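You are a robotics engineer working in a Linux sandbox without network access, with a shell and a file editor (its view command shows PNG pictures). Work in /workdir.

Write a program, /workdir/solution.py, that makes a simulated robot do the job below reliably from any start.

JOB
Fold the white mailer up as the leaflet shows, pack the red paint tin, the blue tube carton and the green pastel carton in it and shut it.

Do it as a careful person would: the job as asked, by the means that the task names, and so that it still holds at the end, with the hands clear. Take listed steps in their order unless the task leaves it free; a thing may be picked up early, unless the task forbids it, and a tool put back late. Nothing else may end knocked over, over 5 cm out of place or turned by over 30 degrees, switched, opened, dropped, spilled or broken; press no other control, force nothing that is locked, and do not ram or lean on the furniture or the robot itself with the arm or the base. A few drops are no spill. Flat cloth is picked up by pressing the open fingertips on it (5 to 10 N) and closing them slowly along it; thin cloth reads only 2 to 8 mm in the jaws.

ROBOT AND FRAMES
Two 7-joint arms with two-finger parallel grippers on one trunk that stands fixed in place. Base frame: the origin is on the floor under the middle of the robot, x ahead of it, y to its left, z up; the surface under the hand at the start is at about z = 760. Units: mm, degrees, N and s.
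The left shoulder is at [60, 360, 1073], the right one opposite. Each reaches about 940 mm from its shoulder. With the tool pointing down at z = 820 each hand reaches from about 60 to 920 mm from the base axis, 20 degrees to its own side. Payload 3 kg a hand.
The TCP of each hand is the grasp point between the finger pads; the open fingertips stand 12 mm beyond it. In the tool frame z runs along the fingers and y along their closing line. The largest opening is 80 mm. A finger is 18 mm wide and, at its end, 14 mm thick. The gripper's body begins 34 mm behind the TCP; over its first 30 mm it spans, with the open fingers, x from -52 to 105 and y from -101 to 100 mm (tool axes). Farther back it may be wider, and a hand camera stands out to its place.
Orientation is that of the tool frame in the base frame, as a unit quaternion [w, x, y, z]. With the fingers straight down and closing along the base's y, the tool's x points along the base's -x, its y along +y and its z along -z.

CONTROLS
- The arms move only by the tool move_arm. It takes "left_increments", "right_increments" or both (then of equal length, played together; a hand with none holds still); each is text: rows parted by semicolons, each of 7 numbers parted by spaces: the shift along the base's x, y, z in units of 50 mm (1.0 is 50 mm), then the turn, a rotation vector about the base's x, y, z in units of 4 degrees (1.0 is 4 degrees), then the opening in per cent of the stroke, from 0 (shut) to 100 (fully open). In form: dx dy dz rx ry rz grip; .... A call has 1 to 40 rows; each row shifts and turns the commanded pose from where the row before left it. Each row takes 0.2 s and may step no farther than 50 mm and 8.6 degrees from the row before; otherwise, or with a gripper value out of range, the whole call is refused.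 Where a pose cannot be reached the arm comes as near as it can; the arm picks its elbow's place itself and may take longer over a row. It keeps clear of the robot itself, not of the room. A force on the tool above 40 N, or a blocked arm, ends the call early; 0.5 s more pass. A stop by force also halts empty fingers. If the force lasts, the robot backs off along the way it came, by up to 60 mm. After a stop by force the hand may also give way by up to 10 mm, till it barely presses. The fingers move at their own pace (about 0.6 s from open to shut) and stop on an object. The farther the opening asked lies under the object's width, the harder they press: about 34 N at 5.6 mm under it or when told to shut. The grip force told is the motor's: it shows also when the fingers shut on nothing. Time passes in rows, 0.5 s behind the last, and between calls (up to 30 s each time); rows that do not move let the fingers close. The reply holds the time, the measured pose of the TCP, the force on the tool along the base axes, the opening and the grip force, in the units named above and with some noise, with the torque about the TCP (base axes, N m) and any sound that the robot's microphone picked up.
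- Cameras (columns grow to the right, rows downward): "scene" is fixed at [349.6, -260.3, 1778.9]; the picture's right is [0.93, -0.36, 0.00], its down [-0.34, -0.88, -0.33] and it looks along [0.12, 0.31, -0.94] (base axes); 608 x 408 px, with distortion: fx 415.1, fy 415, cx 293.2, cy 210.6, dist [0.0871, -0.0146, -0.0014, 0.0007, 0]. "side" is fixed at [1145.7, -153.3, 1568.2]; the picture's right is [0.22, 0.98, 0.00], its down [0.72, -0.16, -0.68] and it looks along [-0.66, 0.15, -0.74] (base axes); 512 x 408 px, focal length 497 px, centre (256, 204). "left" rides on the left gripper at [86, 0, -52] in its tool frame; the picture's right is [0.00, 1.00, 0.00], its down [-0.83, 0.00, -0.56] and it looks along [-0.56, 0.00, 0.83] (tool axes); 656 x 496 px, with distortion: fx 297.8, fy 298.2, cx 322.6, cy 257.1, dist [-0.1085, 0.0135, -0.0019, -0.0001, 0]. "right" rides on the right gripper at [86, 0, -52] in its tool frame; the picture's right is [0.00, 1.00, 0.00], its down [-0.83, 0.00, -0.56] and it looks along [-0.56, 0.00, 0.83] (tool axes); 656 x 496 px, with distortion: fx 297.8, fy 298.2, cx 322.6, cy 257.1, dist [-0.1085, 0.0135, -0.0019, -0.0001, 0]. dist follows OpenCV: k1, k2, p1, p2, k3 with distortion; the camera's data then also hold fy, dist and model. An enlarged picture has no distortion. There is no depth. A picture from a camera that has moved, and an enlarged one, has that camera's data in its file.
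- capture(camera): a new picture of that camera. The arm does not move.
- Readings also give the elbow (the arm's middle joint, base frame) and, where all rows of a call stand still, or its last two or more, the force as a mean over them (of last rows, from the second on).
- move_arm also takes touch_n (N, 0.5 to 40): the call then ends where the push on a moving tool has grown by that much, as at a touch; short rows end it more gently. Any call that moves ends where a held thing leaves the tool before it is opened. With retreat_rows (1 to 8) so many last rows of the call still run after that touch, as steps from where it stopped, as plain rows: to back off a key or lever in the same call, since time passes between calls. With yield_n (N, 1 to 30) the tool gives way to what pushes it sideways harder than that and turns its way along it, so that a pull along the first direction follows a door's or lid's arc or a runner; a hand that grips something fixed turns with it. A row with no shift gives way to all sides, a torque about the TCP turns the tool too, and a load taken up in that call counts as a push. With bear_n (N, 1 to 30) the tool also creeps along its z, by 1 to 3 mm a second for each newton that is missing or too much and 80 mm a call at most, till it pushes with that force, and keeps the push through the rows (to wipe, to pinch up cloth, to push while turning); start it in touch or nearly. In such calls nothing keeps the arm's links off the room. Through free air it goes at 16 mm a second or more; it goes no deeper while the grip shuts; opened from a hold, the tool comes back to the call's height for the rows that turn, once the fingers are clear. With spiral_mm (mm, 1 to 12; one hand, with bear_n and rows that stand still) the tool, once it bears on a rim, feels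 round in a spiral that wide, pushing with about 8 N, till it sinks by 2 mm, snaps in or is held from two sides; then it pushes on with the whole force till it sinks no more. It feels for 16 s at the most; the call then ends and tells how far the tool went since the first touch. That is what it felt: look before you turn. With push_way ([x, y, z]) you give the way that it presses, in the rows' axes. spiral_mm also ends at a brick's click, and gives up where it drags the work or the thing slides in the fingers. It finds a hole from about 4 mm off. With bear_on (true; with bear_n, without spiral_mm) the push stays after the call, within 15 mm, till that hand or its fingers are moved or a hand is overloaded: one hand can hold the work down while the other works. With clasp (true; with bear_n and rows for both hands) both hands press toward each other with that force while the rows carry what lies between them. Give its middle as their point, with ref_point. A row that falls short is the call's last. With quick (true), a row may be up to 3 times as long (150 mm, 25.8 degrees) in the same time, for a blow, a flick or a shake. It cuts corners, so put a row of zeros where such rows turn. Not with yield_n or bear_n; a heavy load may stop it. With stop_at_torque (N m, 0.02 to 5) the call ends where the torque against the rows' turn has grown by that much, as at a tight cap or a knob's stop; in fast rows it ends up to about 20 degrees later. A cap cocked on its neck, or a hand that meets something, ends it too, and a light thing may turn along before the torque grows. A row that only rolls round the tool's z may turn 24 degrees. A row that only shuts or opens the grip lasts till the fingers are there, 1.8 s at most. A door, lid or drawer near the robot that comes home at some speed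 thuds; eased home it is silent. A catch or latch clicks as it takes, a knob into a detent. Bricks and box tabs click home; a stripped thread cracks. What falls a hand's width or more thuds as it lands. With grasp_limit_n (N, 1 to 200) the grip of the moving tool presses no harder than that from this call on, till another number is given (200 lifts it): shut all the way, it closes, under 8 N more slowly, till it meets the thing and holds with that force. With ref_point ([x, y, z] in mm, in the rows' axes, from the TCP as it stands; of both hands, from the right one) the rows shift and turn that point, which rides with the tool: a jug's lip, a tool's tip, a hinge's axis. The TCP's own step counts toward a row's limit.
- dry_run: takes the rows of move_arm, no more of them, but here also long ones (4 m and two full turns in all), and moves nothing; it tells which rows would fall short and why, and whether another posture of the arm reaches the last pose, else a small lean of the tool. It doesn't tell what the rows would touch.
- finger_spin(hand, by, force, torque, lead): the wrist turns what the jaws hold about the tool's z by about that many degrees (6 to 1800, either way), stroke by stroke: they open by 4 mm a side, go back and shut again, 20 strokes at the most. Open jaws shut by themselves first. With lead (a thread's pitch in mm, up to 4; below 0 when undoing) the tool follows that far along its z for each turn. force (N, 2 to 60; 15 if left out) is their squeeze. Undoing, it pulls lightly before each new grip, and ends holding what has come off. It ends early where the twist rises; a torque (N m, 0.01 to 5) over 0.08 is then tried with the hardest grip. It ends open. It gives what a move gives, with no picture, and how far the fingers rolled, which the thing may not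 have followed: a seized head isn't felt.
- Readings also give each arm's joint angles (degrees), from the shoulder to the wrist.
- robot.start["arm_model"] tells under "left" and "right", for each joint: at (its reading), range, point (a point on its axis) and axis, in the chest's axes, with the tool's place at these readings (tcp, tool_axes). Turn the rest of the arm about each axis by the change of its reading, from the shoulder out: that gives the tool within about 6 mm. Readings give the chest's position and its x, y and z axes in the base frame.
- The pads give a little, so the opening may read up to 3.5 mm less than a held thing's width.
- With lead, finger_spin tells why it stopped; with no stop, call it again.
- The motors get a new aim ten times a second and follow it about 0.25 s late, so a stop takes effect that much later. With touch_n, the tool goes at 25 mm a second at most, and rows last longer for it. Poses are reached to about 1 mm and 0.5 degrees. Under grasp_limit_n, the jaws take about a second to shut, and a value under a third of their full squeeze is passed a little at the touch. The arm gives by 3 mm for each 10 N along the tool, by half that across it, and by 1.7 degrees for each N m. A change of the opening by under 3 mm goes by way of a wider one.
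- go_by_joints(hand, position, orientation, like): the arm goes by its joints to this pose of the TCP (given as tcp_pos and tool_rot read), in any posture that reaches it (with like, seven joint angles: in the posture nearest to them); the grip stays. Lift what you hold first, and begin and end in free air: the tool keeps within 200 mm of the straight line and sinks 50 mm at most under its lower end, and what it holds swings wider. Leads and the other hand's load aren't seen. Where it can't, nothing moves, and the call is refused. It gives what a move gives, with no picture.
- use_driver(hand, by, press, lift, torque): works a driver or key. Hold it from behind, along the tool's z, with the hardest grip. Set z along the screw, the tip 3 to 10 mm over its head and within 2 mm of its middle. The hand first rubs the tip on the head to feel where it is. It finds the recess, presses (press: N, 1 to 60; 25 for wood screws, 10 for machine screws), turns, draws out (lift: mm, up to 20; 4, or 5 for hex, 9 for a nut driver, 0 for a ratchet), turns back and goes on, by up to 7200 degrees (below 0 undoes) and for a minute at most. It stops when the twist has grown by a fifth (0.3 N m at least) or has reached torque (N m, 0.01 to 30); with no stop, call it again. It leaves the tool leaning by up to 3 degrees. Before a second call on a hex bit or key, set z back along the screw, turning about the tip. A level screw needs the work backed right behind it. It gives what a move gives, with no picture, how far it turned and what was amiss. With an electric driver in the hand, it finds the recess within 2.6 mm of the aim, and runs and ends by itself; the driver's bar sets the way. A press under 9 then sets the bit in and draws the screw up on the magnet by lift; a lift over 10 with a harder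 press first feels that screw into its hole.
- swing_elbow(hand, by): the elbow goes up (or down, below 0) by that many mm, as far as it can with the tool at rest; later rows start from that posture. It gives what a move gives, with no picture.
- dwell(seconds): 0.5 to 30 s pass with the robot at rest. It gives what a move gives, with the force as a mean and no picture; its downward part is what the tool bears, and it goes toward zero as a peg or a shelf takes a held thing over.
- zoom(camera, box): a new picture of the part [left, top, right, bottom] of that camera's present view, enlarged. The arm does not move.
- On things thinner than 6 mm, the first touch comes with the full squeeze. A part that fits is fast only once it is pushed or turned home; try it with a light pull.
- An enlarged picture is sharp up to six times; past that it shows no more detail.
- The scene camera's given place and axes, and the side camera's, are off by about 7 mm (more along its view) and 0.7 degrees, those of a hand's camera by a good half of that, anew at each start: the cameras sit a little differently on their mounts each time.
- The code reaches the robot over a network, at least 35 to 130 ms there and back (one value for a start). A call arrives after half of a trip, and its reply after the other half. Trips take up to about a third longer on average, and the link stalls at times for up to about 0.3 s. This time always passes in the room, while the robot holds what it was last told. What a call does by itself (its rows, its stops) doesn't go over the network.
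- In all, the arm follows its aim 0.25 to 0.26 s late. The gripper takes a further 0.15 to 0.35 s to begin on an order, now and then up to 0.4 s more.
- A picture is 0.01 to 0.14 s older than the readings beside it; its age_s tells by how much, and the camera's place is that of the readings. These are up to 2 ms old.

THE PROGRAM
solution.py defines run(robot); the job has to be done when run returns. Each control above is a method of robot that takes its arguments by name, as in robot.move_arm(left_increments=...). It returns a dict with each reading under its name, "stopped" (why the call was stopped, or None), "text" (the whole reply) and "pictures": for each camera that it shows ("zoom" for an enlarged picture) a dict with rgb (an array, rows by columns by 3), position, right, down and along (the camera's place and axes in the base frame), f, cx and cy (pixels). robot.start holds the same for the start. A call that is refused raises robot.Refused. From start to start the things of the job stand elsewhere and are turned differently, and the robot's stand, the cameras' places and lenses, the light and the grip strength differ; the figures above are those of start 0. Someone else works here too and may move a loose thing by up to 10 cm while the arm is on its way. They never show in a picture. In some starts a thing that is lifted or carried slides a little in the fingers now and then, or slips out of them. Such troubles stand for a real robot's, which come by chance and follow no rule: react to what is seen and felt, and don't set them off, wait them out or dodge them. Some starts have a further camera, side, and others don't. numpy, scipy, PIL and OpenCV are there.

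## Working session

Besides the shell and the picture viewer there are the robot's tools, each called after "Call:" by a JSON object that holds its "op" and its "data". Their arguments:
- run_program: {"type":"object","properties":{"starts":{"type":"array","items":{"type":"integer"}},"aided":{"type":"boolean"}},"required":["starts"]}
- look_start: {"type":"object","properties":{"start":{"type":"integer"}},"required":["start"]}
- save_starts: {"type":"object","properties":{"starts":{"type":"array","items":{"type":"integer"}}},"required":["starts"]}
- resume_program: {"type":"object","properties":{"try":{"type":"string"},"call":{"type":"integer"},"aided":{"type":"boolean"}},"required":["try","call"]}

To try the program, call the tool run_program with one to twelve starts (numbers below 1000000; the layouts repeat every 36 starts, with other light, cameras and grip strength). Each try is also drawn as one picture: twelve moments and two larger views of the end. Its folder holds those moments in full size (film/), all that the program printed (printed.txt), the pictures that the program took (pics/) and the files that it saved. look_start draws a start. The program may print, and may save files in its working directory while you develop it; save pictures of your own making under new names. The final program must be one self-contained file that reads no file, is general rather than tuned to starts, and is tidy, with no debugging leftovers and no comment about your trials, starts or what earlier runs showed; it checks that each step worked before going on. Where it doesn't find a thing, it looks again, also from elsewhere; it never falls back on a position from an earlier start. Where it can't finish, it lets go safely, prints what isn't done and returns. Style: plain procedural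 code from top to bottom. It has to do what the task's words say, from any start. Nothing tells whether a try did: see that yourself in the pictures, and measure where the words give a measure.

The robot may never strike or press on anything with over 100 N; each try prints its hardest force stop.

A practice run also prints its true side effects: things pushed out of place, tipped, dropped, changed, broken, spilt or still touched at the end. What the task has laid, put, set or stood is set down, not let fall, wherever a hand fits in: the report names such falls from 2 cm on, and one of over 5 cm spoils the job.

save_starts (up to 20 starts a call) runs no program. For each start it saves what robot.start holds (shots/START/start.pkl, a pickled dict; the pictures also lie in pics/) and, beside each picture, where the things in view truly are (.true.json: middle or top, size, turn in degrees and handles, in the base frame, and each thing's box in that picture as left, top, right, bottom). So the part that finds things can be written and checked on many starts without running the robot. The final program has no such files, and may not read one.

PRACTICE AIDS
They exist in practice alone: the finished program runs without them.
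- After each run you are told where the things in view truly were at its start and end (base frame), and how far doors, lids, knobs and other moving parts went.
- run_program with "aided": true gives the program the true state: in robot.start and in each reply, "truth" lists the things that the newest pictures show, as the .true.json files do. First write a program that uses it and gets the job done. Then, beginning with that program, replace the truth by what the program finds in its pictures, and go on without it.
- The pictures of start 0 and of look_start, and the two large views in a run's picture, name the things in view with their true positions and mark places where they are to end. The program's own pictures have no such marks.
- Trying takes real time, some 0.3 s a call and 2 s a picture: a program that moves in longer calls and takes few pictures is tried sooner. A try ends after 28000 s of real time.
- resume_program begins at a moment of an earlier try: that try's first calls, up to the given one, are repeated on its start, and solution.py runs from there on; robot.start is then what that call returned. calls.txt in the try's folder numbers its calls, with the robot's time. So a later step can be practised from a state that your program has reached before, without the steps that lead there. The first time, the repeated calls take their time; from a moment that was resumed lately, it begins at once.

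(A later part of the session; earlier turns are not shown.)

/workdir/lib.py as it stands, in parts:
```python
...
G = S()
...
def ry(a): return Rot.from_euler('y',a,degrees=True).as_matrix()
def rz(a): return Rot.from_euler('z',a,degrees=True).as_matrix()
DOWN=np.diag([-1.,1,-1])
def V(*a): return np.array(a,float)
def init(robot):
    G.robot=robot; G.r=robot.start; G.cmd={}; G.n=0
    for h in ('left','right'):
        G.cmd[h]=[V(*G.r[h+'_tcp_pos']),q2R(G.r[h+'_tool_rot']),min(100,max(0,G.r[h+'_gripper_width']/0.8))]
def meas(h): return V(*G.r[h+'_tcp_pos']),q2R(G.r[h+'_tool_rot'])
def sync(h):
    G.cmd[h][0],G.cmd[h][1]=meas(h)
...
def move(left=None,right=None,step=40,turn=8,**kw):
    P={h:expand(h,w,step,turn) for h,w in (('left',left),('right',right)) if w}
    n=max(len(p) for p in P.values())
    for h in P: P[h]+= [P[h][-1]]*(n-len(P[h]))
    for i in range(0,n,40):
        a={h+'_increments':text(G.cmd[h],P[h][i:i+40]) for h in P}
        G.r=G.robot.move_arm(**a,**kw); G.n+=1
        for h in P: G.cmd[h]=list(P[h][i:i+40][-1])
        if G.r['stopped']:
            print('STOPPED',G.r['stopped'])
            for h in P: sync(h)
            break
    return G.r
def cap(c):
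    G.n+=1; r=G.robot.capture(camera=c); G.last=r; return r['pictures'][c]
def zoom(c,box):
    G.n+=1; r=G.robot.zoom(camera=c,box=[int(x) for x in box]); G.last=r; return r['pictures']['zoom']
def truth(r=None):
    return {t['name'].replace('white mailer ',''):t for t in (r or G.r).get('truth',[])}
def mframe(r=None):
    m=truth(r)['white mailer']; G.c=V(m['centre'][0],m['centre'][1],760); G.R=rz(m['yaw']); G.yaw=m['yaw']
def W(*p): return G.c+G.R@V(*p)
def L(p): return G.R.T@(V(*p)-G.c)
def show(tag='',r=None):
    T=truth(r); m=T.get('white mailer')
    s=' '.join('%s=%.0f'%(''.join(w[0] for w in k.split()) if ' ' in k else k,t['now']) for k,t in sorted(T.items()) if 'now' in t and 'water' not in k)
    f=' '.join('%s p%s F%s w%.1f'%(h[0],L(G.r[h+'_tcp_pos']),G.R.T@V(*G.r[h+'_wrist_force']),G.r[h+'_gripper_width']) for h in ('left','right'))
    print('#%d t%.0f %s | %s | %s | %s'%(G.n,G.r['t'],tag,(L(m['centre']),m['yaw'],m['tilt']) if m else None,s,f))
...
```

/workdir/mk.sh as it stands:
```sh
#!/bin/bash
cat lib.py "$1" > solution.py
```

View /workdir/v/o.png

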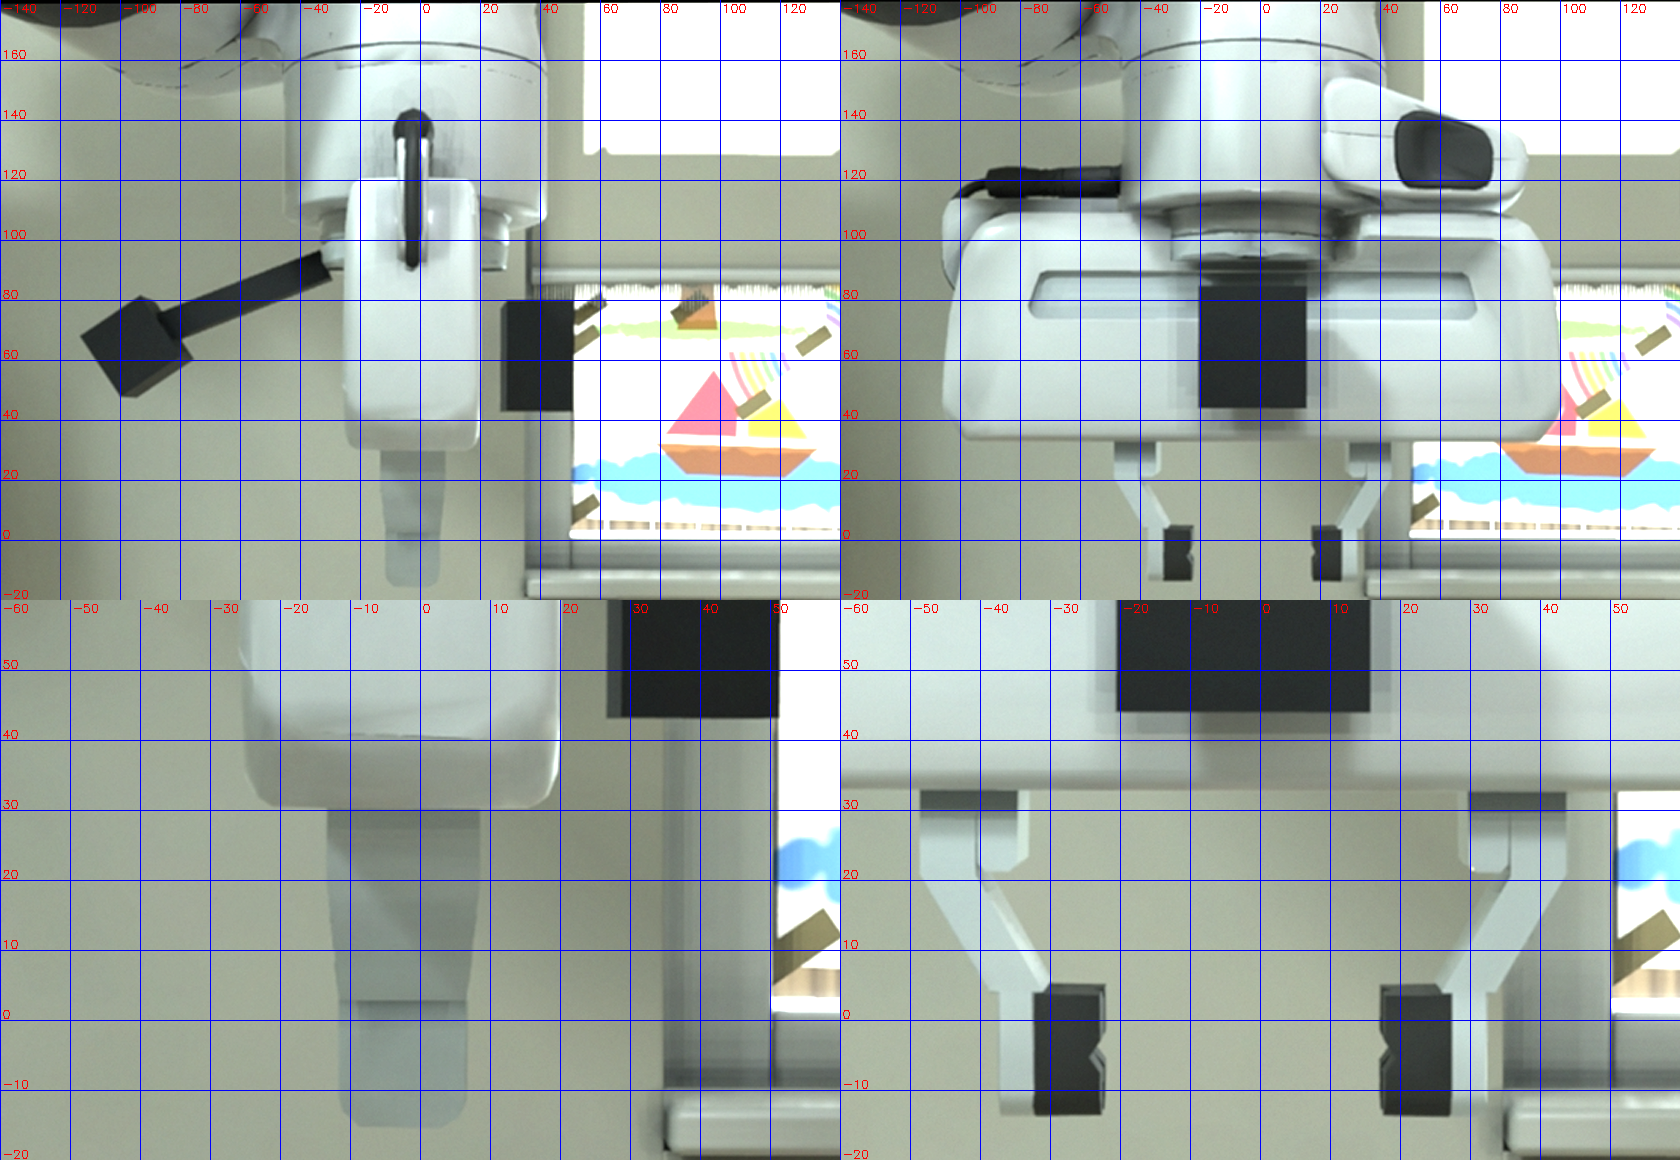

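```bash
cd /workdir
cat > e3.py <<'E'
def tip(p,R): return W(*p)-R[:,2]*12
def run(robot):
    init(robot); mframe()
    B=G.R@rz(90)@DOWN     # camera toward the front, closing along mailer x
    Rh=G.R@ry(25)@rz(180)@DOWN
    print(B,Rh)
    move(left=[(tip((-20,-126,60),B),B,0)],right=[(tip((125,0,60),Rh),Rh,0)])
    move(left=[(tip((-20,-126,8),B),B,0)],right=[(tip((125,0,14),Rh),Rh,0)])
    show('above')
    r=move(right=[(tip((125,0,-2),Rh),)],step=2,touch_n=8); show('hold')
    r=move(left=[(tip((-20,-126,-5),B),)],step=1,touch_n=2); show('table'); print(r['text'])
    z=L(meas('left')[0])[2]-12
    move(left=[(tip((-20,-126,z+.6),B),)]); show('up')
    r=move(left=[(tip((-20,-118,z+.6),B),)],step=.5,touch_n=2); show('edge')
    y=L(meas('left')[0])[1]
    cap('left')
    for a in (5,10,15,20,25):
        t=np.radians(a)
        r=move(left=[(tip((-20,y+.7+58.5*(1-np.cos(t)),z+.6+58.5*np.sin(t)),B),)],step=2); show('arc %d'%a)
    cap('left'); zoom('side',[180,130,400,300])
    for yy in (-100,-90,-80,-70,-63):
        move(left=[(tip((-20,yy,25),B),)],step=4); show('sweep')
    move(left=[(tip((-20,-100,25),B),)],step=8); show('back')
    for yy in (-53,-43,-33,-23):
        move(left=[(tip((-20,yy,25),B),)],step=6); show('sweep')
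        move(left=[(tip((-20,-90,25),B),)],step=8); show('back')
    for i in range(3):
        G.r=robot.dwell(seconds=5); show('dwell')
    zoom('side',[180,130,400,300])
E
./mk.sh e3.py
```

```text
(no output)
```

Call:
{"op": "run_program", "data": {"starts": [0], "aided": true}}

```text
start 0: the program ran to its end; ended at 61 s after 32 calls; force stops 0; side effects: gift mailer right side is still touched; picture: runs/007_start0/film.png
truly, at the start (base frame, mm): white mailer middle [513.0, 66.0, 762.0], turned -82.0 degrees; red paint tin middle [487.0, 376.0, 769.0], turned -70.0 degrees; white mailer inside top [517.0, 67.0, 764.0], turned -82.0 degrees; blue tube carton middle [555.0, -341.0, 768.0], turned -64.0 degrees; green pastel carton middle [587.0, -187.0, 768.0], turned -100.0 degrees; white mailer right inner wall middle [539.0, -115.0, 763.0], turned to -0.0 degrees (shut 90.0, open 0.0); white mailer right wall top middle [535.0, -83.0, 763.0], turned to -0.0 degrees (shut 90.0, open 0.0); white mailer left inner wall middle [487.0, 247.0, 762.0], turned to -0.0 degrees (shut 90.0, open 0.0); white mailer left wall top middle [492.0, 216.0, 762.0], turned to -0.0 degrees (shut 90.0, open 0.0); white mailer left back ear middle [579.0, 185.0, 763.0], turned to 0.0 degrees (shut 90.0, open 0.0); white mailer left outer wall middle [497.0, 183.0, 762.0], turned to -0.0 degrees (shut 90.0, open 0.0); white mailer right outer wall middle [530.0, -51.0, 763.0], turned to -0.0 degrees (shut 90.0, open 0.0); white mailer right back ear middle [610.0, -30.0, 763.0], turned to -0.0 degrees (shut 90.0, open 0.0); white mailer right front ear middle [447.0, -53.0, 762.0], turned to -0.0 degrees (shut 90.0, open 0.0); white mailer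 left lid wing middle [664.0, 187.0, 764.0], turned to 0.0 degrees (shut 90.0, open 0.0); white mailer left front ear middle [417.0, 162.0, 762.0], turned to 0.0 degrees (shut 90.0, open 0.0)
truly, at the end (base frame, mm): white mailer middle [518.0, 67.0, 762.0], turned -83.0 degrees; red paint tin middle [487.0, 376.0, 769.0], turned -70.0 degrees; white mailer inside top [522.0, 68.0, 763.0], turned -83.0 degrees; blue tube carton middle [555.0, -341.0, 768.0], turned -64.0 degrees; green pastel carton middle [587.0, -187.0, 768.0], turned -100.0 degrees; white mailer right outer wall middle [533.0, -50.0, 762.0], turned to -0.2 degrees (shut 90.0, open 0.0); white mailer right wall top middle [537.0, -82.0, 762.0], turned to 0.2 degrees (shut 90.0, open 0.0); white mailer front wall middle [435.0, 57.0, 762.0], turned to 0.0 degrees (shut 90.0, open 0.0); white mailer right inner wall middle [542.0, -114.0, 762.0], turned to 0.1 degrees (shut 90.0, open 0.0); white mailer right front ear middle [450.0, -51.0, 762.0], turned to -0.0 degrees (shut 90.0, open 0.0); white mailer right back ear middle [613.0, -30.0, 762.0], turned to -0.0 degrees (shut 90.0, open 0.0); white mailer left front ear middle [422.0, 165.0, 762.0], turned to 0.1 degrees (shut 90.0, open 0.0); white mailer left outer wall middle [502.0, 184.0, 762.0], turned to 0.1 degrees (shut 90.0, open 0.0); white mailer back wall middle [601.0, 78.0, 762.0], turned to 1.4 degrees (shut 90.0, open 0.0); white mailer left wall top middle [498.0, 217.0, 762.0], turned to -0.0 degrees (shut 90.0, open 0.0); white mailer right lid wing middle [695.0, -9.0, 764.0], turned to 0.2 degrees (shut 90.0, open 0.0)
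truly, parts that move: white mailer right inner wall turns from 90 (shut) to 0 (open) degrees: -0 at the start, -0 to 0.1 on the way, 0.1 at the end; white mailer right wall top turns from 90 (shut) to 0 (open) degrees: -0 at the start, -0 to 0.2 on the way, 0.2 at the end; white mailer left inner wall turns from 90 (shut) to 0 (open) degrees: -0 at the start, -0 to -0 on the way, -0 at the end; white mailer left wall top turns from 90 (shut) to 0 (open) degrees: -0 at the start, -0 to -0 on the way, -0 at the end; white mailer left back ear turns from 90 (shut) to 0 (open) degrees: 0 at the start, 0 to 0 on the way, -0 at the end; white mailer left outer wall turns from 90 (shut) to 0 (open) degrees: -0 at the start, -0 to 0.1 on the way, 0.1 at the end; white mailer right outer wall turns from 90 (shut) to 0 (open) degrees: -0 at the start, -0.2 to -0 on the way, -0.2 at the end; white mailer right back ear turns from 90 (shut) to 0 (open) degrees: -0 at the start, -0 to -0 on the way, -0 at the end
w=0 row=-0 rwt=0 | l p[ -21.4 -100.1   37.3] F[0.2 0.5 0.4] w0.0 r p[131.1   0.6  17.9] F[ 0.2 -0.2  0.2] w0.1
#21 t28 sweep | (array([-0.4,  4.1,  2. ]), -83.0, 0) | bw=1 fw=0 lbe=-0 lfe=0 low=0 lwt=-0 rbe=-0 rfe=-0 riw=0 row=-0 rwt=0 | l p[-19.7 -53.4  38.1] F[-0.3  0.2  0.6] w0.0 r p[131.1   0.7  17.9] F[-0.  -1.   0.3] w0.1
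#22 t30 back | (array([-0.4,  4.1,  2. ]), -83.0, 0) | bw=1 fw=0 lfe=0 low=0 lwt=-0 rbe=-0 rfe=-0 riw=0 rlw=0 row=-0 rwt=0 | l p[-21.5 -90.1  38.3] F[-0.3  0.9  0.3] w0.0 r p[131.1   0.6  17.9] F[ 0.3 -0.5  0.7] w0.1
#23 t32 sweep | (array([-0.4,  4.1,  2. ]), -83.0, 0) | bw=1 fw=0 lbe=-0 lfe=0 low=0 lwt=-0 rbe=-0 rfe=-0 riw=0 row=-0 rwt=0 | l p[-22.1 -42.6  38. ] F[-1.2  0.7  0.5] w0.0 r p[131.1   0.6  17.9] F[ 0.2 -0.8  0.7] w0.1
#24 t34 back | (array([-0.4,  4.1,  2. ]), -83.0, 0) | bw=1 fw=0 lfe=0 low=0 lwt=-0 rbe=-0 rfe=-0 riw=0 rlw=0 row=-0 rwt=0 | l p[-21.5 -90.9  38.3] F[ 0.1  0.3 -0.8] w0.0 r p[131.1   0.7  17.9] F[ 0.8 -0.3  0.3] w0.1
#25 t36 sweep | (array([-0.4,  4.1,  2. ]), -83.0, 0) | bw=1 fw=0 lbe=-0 lfe=0 low=0 lwt=-0 rbe=-0 rfe=-0 riw=0 row=-0 rwt=0 | l p[-20.9 -33.9  38.7] F[ 0.3 -1.5  0.4] w0.0 r p[131.    0.6  17.9] F[-0.6  0.1  0.3] w0.1
#26 t39 back | (array([-0.3,  5.1,  2. ]), -83.0, 0) | bw=1 fw=0 lfe=0 low=0 lwt=-0 rbe=-0 rfe=-0 riw=0 rlw=0 row=-0 rwt=0 | l p[-21.  -91.6  38.4] F[-0.3 -0.2 -0.5] w0.0 r p[131.1   0.6  17.9] F[-0.4 -0.8  0.7] w0.1
#27 t42 sweep | (array([-0.3,  5.1,  2. ]), -83.0, 0) | bw=1 fw=0 lbe=-0 lfe=0 low=0 lwt=-0 rbe=-0 rfe=-0 riw=0 row=-0 rwt=0 | l p[-21.4 -24.7  37.8] F[ 0.4  0.6 -0.6] w0.0 r p[131.1   0.6  17.9] F[ 0.7 -1.   1.1] w0.1
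#28 t44 back | (array([-0.3,  5.1,  2. ]), -83.0, 0) | bw=1 fw=0 lfe=0 low=0 lwt=-0 rbe=-0 rfe=-0 riw=0 rlw=0 row=-0 rwt=0 | l p[-21.7 -91.2  38.1] F[-0.9  0.3  0. ] w0.0 r p[131.1   0.6  17.9] F[-0.4 -0.   0.3] w0.1
#28 t50 dwell | (array([-0.3,  5.1,  2. ]), -83.0, 0) | bw=1 fw=0 lfe=0 low=0 lwt=-0 rbe=-0 rfe=-0 riw=0 rlw=0 row=-0 rwt=0 | l p[-21.7 -91.2  37.9] F[-0.  -0.3  1. ] w0.0 r p[131.1   0.6  17.9] F[0.2 0.9 1.7] w0.1
#28 t55 dwell | (array([-0.3,  5.1,  2. ]), -83.0, 0) | bw=1 fw=0 lfe=0 low=0 lwt=-0 rbe=-0 rfe=-0 riw=0 rlw=0 row=-0 rwt=0 | l p[-21.7 -91.2  37.9] F[-0.1 -0.1  0.6] w0.0 r p[131.1   0.7  17.9] F[ 1.1 -0.4  1.7] w0.1
#28 t61 dwell | (array([-0.3,  5.1,  2. ]), -83.0, 0) | bw=1 fw=0 lfe=0 low=0 lwt=-0 rbe=-0 rfe=-0 riw=0 rlw=0 row=-0 rwt=0 | l p[-21.7 -91.2  37.9] F[0.4 0.  0.9] w0.0 r p[131.1   0.7  17.9] F[0.1 0.2 0.9] w0.1
```

```bash
cd /workdir; cat $(ls -dt runs/* | head -1)/printed.txt | cut -c1-260
```

```text
[[-1.  -0.1  0. ]
 [-0.1  1.   0. ]
 [ 0.   0.  -1. ]] [[ 0.1 -1.  -0.1]
 [-0.9 -0.1  0.4]
 [-0.4  0.  -0.9]]
#2 t4 above | (array([0., 0., 2.]), -82.0, 0) | bw=0 fw=0 lfe=0 low=-0 lwt=-0 rbe=-0 rfe=-0 riw=-0 rlw=0 row=-0 rwt=-0 | l p[ -19.1 -125.5   19.6] F[ 0.3  0.5 -0.4] w0.0 r p[130.8   0.8  24.9] F[-0.5 -0.9  0.3] w0.1
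STOPPED stopped in row 7 (right hand): the force on the tool changed by as much as was asked; the commanded pose now lies on the row's line, as far along as the tool got
#3 t6 hold | (array([0., 0., 2.]), -82.0, 0) | bw=1 fw=0 lfe=0 low=0 lwt=-0 rbe=-0 rfe=-0 riw=0 rlw=0 row=-0 rwt=0 | l p[ -19.9 -125.8   19.5] F[ 1.1  0.9 -0.3] w0.0 r p[131.3   0.6  17.9] F[-0.2  0.1  1. ] w0.1
STOPPED stopped in row 9 (left hand): the force on the tool changed by as much as was asked; the commanded pose now lies on the row's line, as far along as the tool got
#4 t8 table | (array([0., 0., 2.]), -82.0, 0) | bw=1 fw=0 lfe=0 low=0 lwt=-0 rbe=-0 rfe=-0 riw=0 rlw=0 row=-0 rwt=0 | l p[ -19.9 -125.7   12.2] F[-0.9  0.1  1. ] w0.0 r p[131.1   0.6  17.9] F[ 0.2 -0.5  0.4] w0.1
t: 8.4
left_tcp_pos: [385.8, 68.2, 772.2]
left_tool_rot: [-0.001, -0.069, 0.998, 0.002]
left_wrist_force: [0.0, 0.9, 1.0]
left_torque: [0.0, 0.01, 0.02]
left_gripper_width: 0.0
left_finger_force: 26.3
left_joint angles: [26.3, 21.7, 11.7, 146.5, -19.5, 13.1, 64.2]
left_elbow: [223.0, 260.9, 1338.0]
right_tcp_pos: [531.8, -63.7, 777.9]
right_tool_rot: [-0.142, 0.737, -0.641, -0.161]
right_wrist_force: [-0.5, -0.3, 0.4]
right_torque: [0.03, -0.02, -0.02]
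right_gripper_width: 0.1
right_finger_force: 25.1
right_joint angles: [6.6, 33.6, 23.6, 126.7, 38.0, 17.5, -108.2]
right_elbow: [292.8, -300.5, 1293.9]
left joints allow a turn about the tool's z of: [310.0, -120.0]
chest position: [0.0, -0.0, 1073.0]
chest axes: [[1.0, 0.0, 0.0], [0.0, 1.0, 0.0], [0.0, 0.0, 1.0]]
stopped in row 9 (left hand): the force on the tool changed by as much as was asked; the commanded pose now lies on the row's line, as far along as the tool got
#5 t9 up | (array([0., 0., 2.]), -82.0, 0) | bw=1 fw=0 lfe=0 low=0 lwt=-0 rbe=-0 rfe=-0 riw=0 rlw=0 row=-0 rwt=0 | l p[ -19.9 -125.7   12.2] F[0.6 0.1 0.2] w0.0 r p[131.1   0.6  17.9] F[-0.1 -0.4  1.3] w0.1
#6 t13 edge | (array([-0.4,  4.1,  2. ]), -83.0, 0) | bw=1 fw=0 lfe=0 low=0 lwt=-0 rbe=-0 rfe=-0 riw=0 rlw=0 row=-0 rwt=0 | l p[ -20.5 -117.8   13.8] F[-0.1 -0.1 -0.3] w0.0 r p[131.1   0.7  17.9] F[ 0.3 -0.3  0.7] w0.1
#8 t14 arc 5 | (array([-0.4,  4.1,  2. ]), -83.0, 0) | bw=1 fw=0 lfe=0 low=0 lwt=-0 rbe=-0 rfe=-0 riw=0 rlw=0 row=-0 rwt=0 | l p[ -20.5 -116.9   18.7] F[-0.3 -0.2  0.4] w0.0 r p[131.1   0.6  17.9] F[ 0.1 -0.3  0.5] w0.1
#9 t15 arc 10 | (array([-0.4,  4.1,  2. ]), -83.0, 0) | bw=1 fw=0 lfe=0 low=0 lwt=-0 rbe=-0 rfe=-0 riw=0 rlw=0 row=-0 rwt=0 | l p[ -19.9 -116.4   23.7] F[ 0.3  0.4 -0.4] w0.0 r p[131.1   0.6  17.9] F[ 0.  -0.6 -0.1] w0.1
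#10 t16 arc 15 | (array([-0.4,  4.1,  2. ]), -83.0, 0) | bw=1 fw=0 lfe=0 low=0 lwt=-0 rbe=-0 rfe=-0 riw=0 rlw=0 row=-0 rwt=0 | l p[ -20.3 -114.9   28.9] F[ 0.4  0.4 -0.5] w0.0 r p[131.1   0.7  17.9] F[ 0.5 -0.5  0.7] w0.1
#11 t18 arc 20 | (array([-0.4,  4.1,  2. ]), -83.0, 0) | bw=1 fw=0 lfe=0 low=0 lwt=-0 rbe=-0 rfe=-0 riw=0 rlw=0 row=-0 rwt=0 | l p[ -21.  -114.1   33.7] F[-0.5  0.4  0.1] w0.0 r p[131.1   0.6  17.9] F[ 0.3 -1.7  1.4] w0.1
#12 t19 arc 25 | (array([-0.4,  4.1,  2. ]), -83.0, 0) | bw=1 fw=0 lfe=0 low=0 lwt=-0 rbe=-0 rfe=-0 riw=0 rlw=0 row=-0 rwt=0 | l p[ -21.2 -112.3   38.6] F[0.2 0.7 0.8] w0.0 r p[131.1   0.6  17.9] F[ 0.6 -0.1  0.5] w0.1
#15 t20 sweep | (array([-0.4,  4.1,  2. ]), -83.0, 0) | bw=1 fw=0 lfe=0 low=0 lwt=-0 rbe=-0 rfe=-0 riw=0 rlw=0 row=-0 rwt=0 | l p[ -20.  -101.    37.7] F[-0.3 -0.4  0.9] w0.0 r p[131.1   0.6  17.9] F[-0.1 -0.1  0.6] w0.1
#16 t21 sweep | (array([-0.4,  4.1,  2. ]), -83.0, 0) | bw=1 fw=0 lfe=0 low=0 lwt=-0 rbe=-0 rfe=-0 riw=0 rlw=0 row=-0 rwt=0 | l p[-20.5 -90.5  38.1] F[0.6 0.2 0.2] w0.0 r p[131.1   0.6  17.9] F[ 0.9  0.2 -0.1] w0.1
#17 t22 sweep | (array([-0.4,  4.1,  2. ]), -83.0, 0) | bw=1 fw=0 lfe=0 low=0 lwt=-0 rbe=-0 rfe=-0 riw=0 rlw=0 row=-0 rwt=0 | l p[-20.  -80.5  38.5] F[-0.5  0.4 -0.4] w0.0 r p[131.1   0.6  17.9] F[1.5 0.1 0.3] w0.1
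#18 t24 sweep | (array([-0.4,  4.1,  2. ]), -83.0, 0) | bw=1 fw=0 lfe=0 low=0 lwt=-0 rbe=-0 rfe=-0 riw=0 rlw=0 row=-0 rwt=0 | l p[-20.7 -69.6  38.6] F[ 0.6 -0.8  0.1] w0.0 r p[131.1   0.6  17.9] F[ 0.1 -0.6  0.7] w0.1
#19 t25 sweep | (array([-0.4,  4.1,  2. ]), -83.0, 0) | bw=1 fw=0 lfe=0 low=0 lwt=-0 rbe=-0 rfe=-0 riw=0 rlw=0 row=-0 rwt=0 | l p[-21.4 -62.7  37.6] F[ 0.9  0.9 -0.6] w0.0 r p[131.1   0.6  17.9] F[-0.  -0.8  1.6] w0.1
#20 t26 back | (array([-0.4,  4.1,  2. ]), -83.0, 0) | bw=1 fw=0 lfe=0 low=0 lwt=-0 rbe=-0 rfe=-0 riw=0 rlw=0 row=-0 rwt=0 | l p[ -21.4 -100.1   37.3] F[0.2 0.5 0.4] w0.0 r p[131.1   0.6  17.9] F[ 0.2 -0.2  0.2] w0.1
#21 t28 sweep | (array([-0.4,  4.1,  2. ]), -83.0, 0) | bw=1 fw=0 lbe=-0 lfe=0 low=0 lwt=-0 rbe=-0 rfe=-0 riw=0 row=-0 rwt=0 | l p[-19.7 -53.4  38.1] F[-0.3  0.2  0.6] w0.0 r p[131.1   0.7  17.9] F[-0.  -1.   0.3] w0.1
#22 t30 back | (array([-0.4,  4.1,  2. ]), -83.0, 0) | bw=1 fw=0 lfe=0 low=0 lwt=-0 rbe=-0 rfe=-0 riw=0 rlw=0 row=-0 rwt=0 | l p[-21.5 -90.1  38.3] F[-0.3  0.9  0.3] w0.0 r p[131.1   0.6  17.9] F[ 0.3 -0.5  0.7] w0.1
#23 t32 sweep | (array([-0.4,  4.1,  2. ]), -83.0, 0) | bw=1 fw=0 lbe=-0 lfe=0 low=0 lwt=-0 rbe=-0 rfe=-0 riw=0 row=-0 rwt=0 | l p[-22.1 -42.6  38. ] F[-1.2  0.7  0.5] w0.0 r p[131.1   0.6  17.9] F[ 0.2 -0.8  0.7] w0.1
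#24 t34 back | (array([-0.4,  4.1,  2. ]), -83.0, 0) | bw=1 fw=0 lfe=0 low=0 lwt=-0 rbe=-0 rfe=-0 riw=0 rlw=0 row=-0 rwt=0 | l p[-21.5 -90.9  38.3] F[ 0.1  0.3 -0.8] w0.0 r p[131.1   0.7  17.9] F[ 0.8 -0.3  0.3] w0.1
#25 t36 sweep | (array([-0.4,  4.1,  2. ]), -83.0, 0) | bw=1 fw=0 lbe=-0 lfe=0 low=0 lwt=-0 rbe=-0 rfe=-0 riw=0 row=-0 rwt=0 | l p[-20.9 -33.9  38.7] F[ 0.3 -1.5  0.4] w0.0 r p[131.    0.6  17.9] F[-0.6  0.1  0.3] w0.1
#26 t39 back | (array([-0.3,  5.1,  2. ]), -83.0, 0) | bw=1 fw=0 lfe=0 low=0 lwt=-0 rbe=-0 rfe=-0 riw=0 rlw=0 row=-0 rwt=0 | l p[-21.  -91.6  38.4] F[-0.3 -0.2 -0.5] w0.0 r p[131.1   0.6  17.9] F[-0.4 -0.8  0.7] w0.1
#27 t42 sweep | (array([-0.3,  5.1,  2. ]), -83.0, 0) | bw=1 fw=0 lbe=-0 lfe=0 low=0 lwt=-0 rbe=-0 rfe=-0 riw=0 row=-0 rwt=0 | l p[-21.4 -24.7  37.8] F[ 0.4  0.6 -0.6] w0.0 r p[131.1   0.6  17.9] F[ 0.7 -1.   1.1] w0.1
#28 t44 back | (array([-0.3,  5.1,  2. ]), -83.0, 0) | bw=1 fw=0 lfe=0 low=0 lwt=-0 rbe=-0 rfe=-0 riw=0 rlw=0 row=-0 rwt=0 | l p[-21.7 -91.2  38.1] F[-0.9  0.3  0. ] w0.0 r p[131.1   0.6  17.9] F[-0.4 -0.   0.3] w0.1
#28 t50 dwell | (array([-0.3,  5.1,  2. ]), -83.0, 0) | bw=1 fw=0 lfe=0 low=0 lwt=-0 rbe=-0 rfe=-0 riw=0 rlw=0 row=-0 rwt=0 | l p[-21.7 -91.2  37.9] F[-0.  -0.3  1. ] w0.0 r p[131.1   0.6  17.9] F[0.2 0.9 1.7] w0.1
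#28 t55 dwell | (array([-0.3,  5.1,  2. ]), -83.0, 0) | bw=1 fw=0 lfe=0 low=0 lwt=-0 rbe=-0 rfe=-0 riw=0 rlw=0 row=-0 rwt=0 | l p[-21.7 -91.2  37.9] F[-0.1 -0.1  0.6] w0.0 r p[131.1   0.7  17.9] F[ 1.1 -0.4  1.7] w0.1
#28 t61 dwell | (array([-0.3,  5.1,  2. ]), -83.0, 0) | bw=1 fw=0 lfe=0 low=0 lwt=-0 rbe=-0 rfe=-0 riw=0 rlw=0 row=-0 rwt=0 | l p[-21.7 -91.2  37.9] F[0.4 0.  0.9] w0.0 r p[131.1   0.7  17.9] F[0.1 0.2 0.9] w0.1
```

```bash
cd /workdir
python3 - <<'E'
s=open('/workdir/lib.py').read()
s=s.replace("print('STOPPED',G.r['stopped'])","log('STOPPED',G.r['stopped'][:110])")
s=s[:s.index('def show(')]+'''def log(*a):
    with open('log.txt','a') as f: print(*a,file=f)
def fm(v,d=1): return '('+' '.join('%.*f'%(d,x) for x in v)+')'
def ang(r=None): return {(''.join(w[0] for w in k.split()) if ' ' in k else k):t['now'] for k,t in sorted(truth(r).items()) if 'now' in t and 'water' not in k}
def show(tag='',r=None,hands='lr'):
    T=truth(r); m=T.get('white mailer')
    s=' '.join('%s=%.0f'%(k,a) for k,a in ang(r).items() if abs(a)>1.5)
    f=' '.join('%s%s F%s w%.0f'%(h[0],fm(L(meas(h)[0]+12*meas(h)[1][:,2])),fm(G.R.T@V(*G.r[h+'_wrist_force'])),G.r[h+'_gripper_width']) for h in ('left','right') if h[0] in hands)
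    snd=[l for l in G.r['text'].split('\\n') if 'sound' in l.lower() or 'hear' in l.lower()]
    log('#%d t%.0f %s |%s %.0f/%d| %s | %s'%(G.n,G.r['t'],tag,fm(L(m['centre']),0),m['yaw']-G.yaw,m['tilt'],s,f),*snd)
def tip(p,R): return W(*p)-R[:,2]*12
'''+s[s.index('CAM_P='):]
open('/workdir/lib.py','w').write(s)
E
cat > lg <<'E'
#!/bin/bash
# lg [n]  : log of the n newest runs
for d in $(ls -d /workdir/runs/* | sort | tail -${1:-1}); do echo "== $d"; cat $(find $d -name log.txt) | cut -c1-${2:-220}; grep -A12 Traceback $d/printed.txt; done
E
chmod +x lg
cat > e3.py <<'E'
def run(robot):
    init(robot); mframe()
    B=G.R@rz(90)@DOWN     # camera toward the front, closing along mailer x
    Rh=G.R@ry(15)@rz(180)@DOWN
    move(left=[(tip((-20,-126,60),B),B,0)],right=[(tip((105,0,60),Rh),Rh,0)])
    move(left=[(tip((-20,-126,5),B),B,0)],right=[(tip((105,0,9),Rh),Rh,0)])
    r=move(right=[(),()],bear_n=15,bear_on=True); show('hold'); log(r['text'].split('chest axes')[1])
    r=move(left=[(tip((-20,-126,-5),B),)],step=2,touch_n=2); show('table')
    z=L(meas('left')[0])[2]-12
    move(left=[(tip((-20,-125,z+.8),B),)]); show('up')
    r=move(left=[(),()],bear_n=4,push_way=list(G.R[:,1])); show('edge'); log(r['text'].split('chest axes')[1])
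    sync('left'); p=L(meas('left')[0]); y=p[1]; z=p[2]-12
    for a in (8,16,24):
        t=np.radians(a)
        r=move(left=[(tip((-20,y+58.5*(1-np.cos(t)),z+58.5*np.sin(t)),B),)],step=2,bear_n=4,push_way=list(G.R[:,1])); show('arc %d'%a)
    cap('left'); sync('left')
    for yy in (-90,-63):
        move(left=[(tip((-20,yy,25),B),)],step=8); show('sweep')
    move(left=[(tip((-20,-100,25),B),)],step=12); show('back')
    for yy in (-53,-43,-33,-23):
        move(left=[(tip((-20,yy,25),B),)],step=12); show('sweep')
        move(left=[(tip((-20,-90,25),B),)],step=16); show('back')
    G.r=robot.dwell(seconds=5); show('dwell')
E
./mk.sh e3.py
```

```text
(no output)
```

Call:
{"op": "run_program", "data": {"starts": [0,27], "aided": true}}

```text
start 0: the program ran to its end; ended at 34 s after 22 calls; force stops 0; side effects: gift mailer right side is still touched; picture: runs/008_start0/film.png
truly, at the start (base frame, mm): white mailer middle [513.0, 66.0, 762.0], turned -82.0 degrees; red paint tin middle [487.0, 376.0, 769.0], turned -70.0 degrees; white mailer inside top [517.0, 67.0, 764.0], turned -82.0 degrees; blue tube carton middle [555.0, -341.0, 768.0], turned -64.0 degrees; green pastel carton middle [587.0, -187.0, 768.0], turned -100.0 degrees; white mailer right inner wall middle [539.0, -115.0, 763.0], turned to -0.0 degrees (shut 90.0, open 0.0); white mailer right wall top middle [535.0, -83.0, 763.0], turned to -0.0 degrees (shut 90.0, open 0.0); white mailer left inner wall middle [487.0, 247.0, 762.0], turned to -0.0 degrees (shut 90.0, open 0.0); white mailer left wall top middle [492.0, 216.0, 762.0], turned to -0.0 degrees (shut 90.0, open 0.0); white mailer left back ear middle [579.0, 185.0, 763.0], turned to 0.0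 degrees (shut 90.0, open 0.0); white mailer left outer wall middle [497.0, 183.0, 762.0], turned to -0.0 degrees (shut 90.0, open 0.0); white mailer right outer wall middle [530.0, -51.0, 763.0], turned to -0.0 degrees (shut 90.0, open 0.0); white mailer right back ear middle [610.0, -30.0, 763.0], turned to -0.0 degrees (shut 90.0, open 0.0); white mailer right front ear middle [447.0, -53.0, 762.0], turned to -0.0 degrees (shut 90.0, open 0.0); white mailer left lid wing middle [664.0, 187.0, 764.0], turned to 0.0 degrees (shut 90.0, open 0.0); white mailer left front ear middle [417.0, 162.0, 762.0], turned to 0.0 degrees (shut 90.0, open 0.0)
truly, at the end (base frame, mm): white mailer middle [516.0, 67.0, 761.0], turned -82.0 degrees; red paint tin middle [487.0, 376.0, 769.0], turned -70.0 degrees; white mailer inside top [520.0, 68.0, 763.0], turned -82.0 degrees; blue tube carton middle [555.0, -341.0, 768.0], turned -64.0 degrees; green pastel carton middle [587.0, -187.0, 768.0], turned -100.0 degrees; white mailer right outer wall middle [533.0, -49.0, 761.0], turned to -0.0 degrees (shut 90.0, open 0.0); white mailer front wall middle [434.0, 56.0, 762.0], turned to 0.1 degrees (shut 90.0, open 0.0); white mailer right wall top middle [537.0, -82.0, 761.0], turned to 0.3 degrees (shut 90.0, open 0.0); white mailer right inner wall middle [541.0, -114.0, 762.0], turned to 0.1 degrees (shut 90.0, open 0.0); white mailer right front ear middle [450.0, -51.0, 762.0], turned to 0.0 degrees (shut 90.0, open 0.0); white mailer right back ear middle [613.0, -29.0, 762.0], turned to -0.0 degrees (shut 90.0, open 0.0); white mailer left front ear middle [420.0, 164.0, 762.0], turned to 0.0 degrees (shut 90.0, open 0.0); white mailer back wall middle [599.0, 79.0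, 762.0], turned to 1.5 degrees (shut 90.0, open 0.0); white mailer left outer wall middle [500.0, 184.0, 762.0], turned to 0.0 degrees (shut 90.0, open 0.0); white mailer left wall top middle [496.0, 217.0, 762.0], turned to -0.0 degrees (shut 90.0, open 0.0); white mailer right lid wing middle [694.0, -8.0, 764.0], turned to 0.2 degrees (shut 90.0, open 0.0)
truly, parts that move: white mailer right inner wall turns from 90 (shut) to 0 (open) degrees: -0 at the start, -0 to 0.1 on the way, 0.1 at the end; white mailer right wall top turns from 90 (shut) to 0 (open) degrees: -0 at the start, -0 to 0.3 on the way, 0.3 at the end; white mailer left inner wall turns from 90 (shut) to 0 (open) degrees: -0 at the start, -0 to -0 on the way, -0 at the end; white mailer left wall top turns from 90 (shut) to 0 (open) degrees: -0 at the start, -0 to -0 on the way, -0 at the end; white mailer left back ear turns from 90 (shut) to 0 (open) degrees: 0 at the start, 0 to 0 on the way, -0 at the end; white mailer left outer wall turns from 90 (shut) to 0 (open) degrees: -0 at the start, -0 to -0 on the way, 0 at the end; white mailer right outer wall turns from 90 (shut) to 0 (open) degrees: -0 at the start, -0 to -0 on the way, -0 at the end; white mailer right back ear turns from 90 (shut) to 0 (open) degrees: -0 at the start, -0 to -0 on the way, -0 at the end

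start 27: the program ran to its end; ended at 34 s after 22 calls; force stops 0; side effects: gift mailer right side is still touched; picture: runs/008_start27/film.png
truly, at the start (base frame, mm): white mailer middle [585.0, 0.0, 762.0], turned -82.0 degrees; red paint tin middle [506.0, 374.0, 769.0], turned -153.0 degrees; white mailer inside top [589.0, 0.0, 764.0], turned -82.0 degrees; blue tube carton middle [621.0, -275.0, 768.0], turned 155.0 degrees; green pastel carton middle [509.0, -214.0, 768.0], turned 173.0 degrees; white mailer right inner wall middle [609.0, -182.0, 763.0], turned to -0.0 degrees (shut 90.0, open 0.0); white mailer right front ear middle [518.0, -119.0, 762.0], turned to -0.0 degrees (shut 90.0, open 0.0); white mailer right wall top middle [605.0, -150.0, 763.0], turned to -0.0 degrees (shut 90.0, open 0.0); white mailer left inner wall middle [561.0, 181.0, 762.0], turned to -0.0 degrees (shut 90.0, open 0.0); white mailer right outer wall middle [601.0, -117.0, 763.0], turned to -0.0 degrees (shut 90.0, open 0.0); white mailer left wall top middle [565.0, 149.0, 762.0], turned to -0.0 degrees (shut 90.0, open 0.0); white mailer left outer wall middle [570.0, 117.0, 762.0], turned to -0.0 degrees (shut 90.0, open 0.0); white mailer left front ear middle [490.0, 97.0, 762.0], turned to -0.0 degrees (shut 90.0, open 0.0); white mailer left back ear middle [652.0, 118.0, 763.0], turned to 0.0 degrees (shut 90.0, open 0.0); white mailer right back ear middle [681.0, -97.0, 763.0], turned to 0.0 degrees (shut 90.0, open 0.0); white mailer front wall middle [503.0, -11.0, 762.0], turned to 0.0 degrees (shut 90.0, open 0.0)
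truly, at the end (base frame, mm): white mailer middle [590.0, 1.0, 761.0], turned -83.0 degrees; red paint tin middle [506.0, 374.0, 769.0], turned -153.0 degrees; white mailer inside top [594.0, 1.0, 763.0], turned -83.0 degrees; blue tube carton middle [621.0, -275.0, 768.0], turned 155.0 degrees; green pastel carton middle [509.0, -214.0, 768.0], turned 173.0 degrees; white mailer right outer wall middle [604.0, -116.0, 761.0], turned to -0.0 degrees (shut 90.0, open 0.0); white mailer front wall middle [507.0, -9.0, 762.0], turned to 0.3 degrees (shut 90.0, open 0.0); white mailer right wall top middle [608.0, -149.0, 761.0], turned to 0.2 degrees (shut 90.0, open 0.0); white mailer right inner wall middle [611.0, -181.0, 762.0], turned to 0.1 degrees (shut 90.0, open 0.0); white mailer right back ear middle [684.0, -97.0, 763.0], turned to 0.3 degrees (shut 90.0, open 0.0); white mailer right front ear middle [521.0, -117.0, 762.0], turned to 0.0 degrees (shut 90.0, open 0.0); white mailer left front ear middle [495.0, 99.0, 762.0], turned to -0.0 degrees (shut 90.0, open 0.0); white mailer back wall middle [673.0, 11.0, 763.0], turned to 2.1 degrees (shut 90.0, open 0.0); white mailer left outer wall middle [576.0, 118.0, 762.0], turned to -0.0 degrees (shut 90.0, open 0.0); white mailer right lid wing middle [766.0, -77.0, 766.0], turned to -0.0 degrees (shut 90.0, open 0.0); white mailer left wall top middle [572.0, 151.0, 762.0], turned to -0.0 degrees (shut 90.0, open 0.0)
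truly, parts that move: white mailer right inner wall turns from 90 (shut) to 0 (open) degrees: -0 at the start, -0 to 0.1 on the way, 0.1 at the end; white mailer right front ear turns from 90 (shut) to 0 (open) degrees: -0 at the start, -0 to -0 on the way, 0 at the end; white mailer right wall top turns from 90 (shut) to 0 (open) degrees: -0 at the start, -0 to 0.2 on the way, 0.2 at the end; white mailer left inner wall turns from 90 (shut) to 0 (open) degrees: -0 at the start, -0 to -0 on the way, -0 at the end; white mailer right outer wall turns from 90 (shut) to 0 (open) degrees: -0 at the start, -0 to -0 on the way, -0 at the end; white mailer left wall top turns from 90 (shut) to 0 (open) degrees: -0 at the start, -0 to -0 on the way, -0 at the end; white mailer left outer wall turns from 90 (shut) to 0 (open) degrees: -0 at the start, -0 to -0 on the way, -0 at the end; white mailer left front ear turns from 90 (shut) to 0 (open) degrees: -0 at the start, -0 to -0 on the way, -0 at the end
```

```bash
cd /workdir; ./lg 2
```

```text
== /workdir/runs/008_start0
#3 t5 hold |(-1 1 2) 0/0|  | l(-20.0 -125.8 4.8) F(0.6 0.4 -0.6) w0 r(104.2 0.8 5.2) F(4.3 -5.6 19.1) w0
: [[1.0, 0.0, 0.0004], [0.0, 1.0, 0.0001], [-0.0004, -0.0001, 1.0]]
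STOPPED stopped in row 5 (left hand): the force on the tool changed by as much as was asked; the commanded pose now li
#4 t7 table |(-1 1 1) 0/0|  | l(-20.0 -125.5 0.5) F(0.6 -0.5 0.3) w0 r(104.2 0.8 5.2) F(1.9 -2.5 13.7) w0
#5 t7 up |(-1 1 1) 0/0|  | l(-19.7 -125.6 1.5) F(0.5 0.6 0.0) w0 r(104.2 0.8 5.2) F(2.6 -2.9 14.4) w0
#6 t8 edge |(-2 1 1) 0/0|  | l(-19.0 -122.8 1.1) F(-0.5 0.1 -0.3) w0 r(104.2 0.8 5.2) F(2.5 -1.8 15.1) w0
: [[1.0, 0.0, 0.0003], [0.0, 1.0, 0.0001], [-0.0003, -0.0001, 1.0]]
#7 t10 arc 8 |(-2 1 1) 0/0|  | l(-20.2 -115.8 9.3) F(-0.1 -0.5 -0.4) w0 r(104.2 0.9 5.2) F(2.3 -2.9 14.2) w0
#8 t12 arc 16 |(-2 1 1) 0/0|  | l(-19.9 -107.5 17.6) F(0.1 -0.6 -0.7) w0 r(104.2 0.9 5.2) F(2.2 -3.0 14.6) w0
#9 t13 arc 24 |(-2 1 1) 0/0|  | l(-20.6 -97.5 24.5) F(-0.3 -0.2 -0.3) w0 r(104.2 0.9 5.2) F(3.2 -2.6 13.4) w0
#11 t14 sweep |(-2 1 1) 0/0|  | l(-19.9 -90.5 24.4) F(-0.6 0.1 0.7) w0 r(104.2 0.9 5.2) F(2.3 -2.3 15.1) w0
#12 t15 sweep |(-2 1 1) 0/0|  | l(-19.7 -62.8 24.3) F(-0.4 -0.0 -0.4) w0 r(104.2 0.9 5.2) F(2.3 -1.4 14.5) w0
#13 t17 back |(-2 1 1) 0/0|  | l(-20.0 -99.9 25.3) F(0.1 0.7 0.2) w0 r(104.2 0.9 5.2) F(2.5 -2.2 13.8) w0
#14 t18 sweep |(-2 1 1) 0/0|  | l(-18.9 -53.3 24.8) F(1.0 -0.8 0.0) w0 r(104.2 0.9 5.2) F(1.7 -3.1 15.0) w0
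#15 t19 back |(-2 1 1) 0/0|  | l(-19.5 -90.2 25.8) F(0.1 -0.1 0.1) w0 r(104.1 0.9 5.2) F(1.7 -2.0 13.1) w0
#16 t21 sweep |(-2 1 1) 0/0|  | l(-18.8 -45.0 25.2) F(-0.7 0.3 0.3) w0 r(104.1 0.9 5.2) F(1.8 -2.9 14.6) w0
#17 t22 back |(-2 1 1) 0/0|  | l(-19.7 -91.3 24.9) F(0.4 0.5 0.2) w0 r(104.1 0.9 5.2) F(1.4 -1.2 13.5) w0
#18 t23 sweep |(-2 1 1) 0/0|  | l(-18.8 -34.7 25.6) F(0.5 -0.4 0.4) w0 r(104.1 0.9 5.2) F(1.5 -1.5 14.1) w0
#19 t25 back |(-2 1 1) 0/0|  | l(-18.5 -90.5 25.8) F(0.0 -0.5 1.2) w0 r(104.1 0.9 5.2) F(2.1 -1.6 13.1) w0
#20 t26 sweep |(-1 3 2) 0/0|  | l(-18.3 -26.0 24.2) F(-1.5 -10.7 1.4) w0 r(104.5 3.3 5.3) F(2.3 3.4 14.8) w0
#21 t28 back |(-1 3 1) 0/0|  | l(-19.7 -90.6 26.3) F(-0.4 -0.4 0.3) w0 r(104.5 3.1 5.3) F(3.2 0.4 15.2) w0
#21 t34 dwell |(-1 3 1) 0/0|  | l(-19.6 -90.7 26.1) F(-0.4 0.3 -0.4) w0 r(104.4 3.1 5.3) F(3.0 1.6 14.7) w0
== /workdir/runs/008_start27
#3 t5 hold |(0 1 1) -1/0| bw=2 | l(-22.8 -125.4 5.8) F(-1.0 -0.1 0.9) w0 r(101.1 1.3 5.3) F(3.5 -4.4 14.7) w0
: [[1.0, 0.0, 0.0004], [0.0, 1.0, 0.0], [-0.0004, 0.0, 1.0]]
STOPPED stopped in row 5 (left hand): the force on the tool changed by as much as was asked; the commanded pose now li
#4 t7 table |(-1 1 1) -1/0| bw=2 | l(-21.8 -126.6 0.3) F(-0.1 0.2 -0.6) w0 r(101.0 1.3 5.3) F(2.4 -4.0 15.7) w0
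#5 t8 up |(-1 1 1) -1/0| bw=2 | l(-19.2 -124.3 0.6) F(0.7 1.0 0.3) w0 r(101.0 1.3 5.3) F(3.2 -4.5 15.3) w0
#6 t9 edge |(-1 1 1) -1/0| bw=2 | l(-19.4 -120.8 1.3) F(0.5 -0.4 0.8) w0 r(101.0 1.4 5.3) F(4.2 -4.2 15.2) w0
: [[1.0, 0.0, 0.0004], [0.0, 1.0, 0.0], [-0.0004, 0.0, 1.0]]
#7 t10 arc 8 |(-1 2 1) -1/0| bw=2 | l(-19.2 -115.1 9.7) F(0.5 -0.1 -1.0) w0 r(100.6 1.8 5.4) F(2.3 -3.0 14.6) w0
#8 t12 arc 16 |(-1 2 1) -1/0| bw=2 | l(-19.3 -106.5 17.3) F(-1.0 0.5 0.0) w0 r(100.6 1.8 5.4) F(1.3 -2.3 15.1) w0
#9 t13 arc 24 |(-1 2 1) -1/0| bw=2 | l(-19.1 -95.6 24.5) F(0.2 -0.0 -0.2) w0 r(100.6 1.8 5.4) F(0.9 -2.9 15.0) w0
#11 t14 sweep |(-1 2 1) -1/0| bw=2 | l(-20.5 -90.5 25.2) F(-0.7 0.3 1.1) w0 r(100.6 1.8 5.4) F(2.4 -3.5 14.3) w0
#12 t16 sweep |(-1 2 1) -1/0| bw=2 | l(-20.0 -63.6 26.4) F(0.2 -0.7 -0.1) w0 r(100.6 1.8 5.4) F(1.6 -3.1 15.4) w0
#13 t17 back |(-1 2 1) -1/0| bw=2 | l(-20.8 -99.9 26.1) F(0.7 -0.5 -0.2) w0 r(100.6 1.8 5.4) F(2.2 -2.6 14.6) w0
#14 t18 sweep |(-1 2 1) -1/0| bw=2 | l(-19.1 -54.1 25.8) F(0.2 -0.0 -0.1) w0 r(100.5 1.8 5.4) F(1.5 -2.5 15.0) w0
#15 t20 back |(-1 2 1) -1/0| bw=2 | l(-19.1 -91.0 24.5) F(0.0 -0.6 1.3) w0 r(100.6 1.9 5.4) F(2.7 -2.6 14.9) w0
#16 t21 sweep |(-1 2 1) -1/0| bw=2 | l(-20.2 -45.1 24.0) F(-0.5 0.3 0.7) w0 r(100.6 1.9 5.4) F(1.4 -3.4 15.5) w0
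#17 t22 back |(-1 2 1) -1/0| bw=2 | l(-19.6 -91.7 24.4) F(0.2 0.4 -0.1) w0 r(100.6 1.9 5.4) F(2.8 -2.4 14.9) w0
#18 t24 sweep |(-1 2 1) -1/0| bw=2 | l(-19.3 -34.8 23.8) F(1.2 -0.9 -0.5) w0 r(100.6 1.9 5.4) F(2.0 -2.7 14.6) w0
#19 t25 back |(-1 2 1) -1/0| bw=2 | l(-18.8 -90.4 25.2) F(-0.8 0.4 0.2) w0 r(100.6 1.9 5.4) F(2.4 -2.5 15.0) w0
#20 t27 sweep |(-0 5 1) -1/0| bw=2 | l(-18.4 -25.7 24.3) F(-3.5 -11.1 2.8) w0 r(101.2 3.8 5.2) F(3.1 4.7 14.1) w0
#21 t28 back |(-0 5 1) -1/0| bw=2 | l(-20.5 -88.6 24.2) F(0.4 -1.1 -0.4) w0 r(101.3 3.7 5.2) F(4.3 -0.2 16.3) w0
#21 t34 dwell |(-0 5 1) -1/0| bw=2 | l(-20.4 -89.4 24.0) F(-0.3 -0.2 0.2) w0 r(101.1 3.7 5.3) F(3.6 0.2 14.6) w0
```

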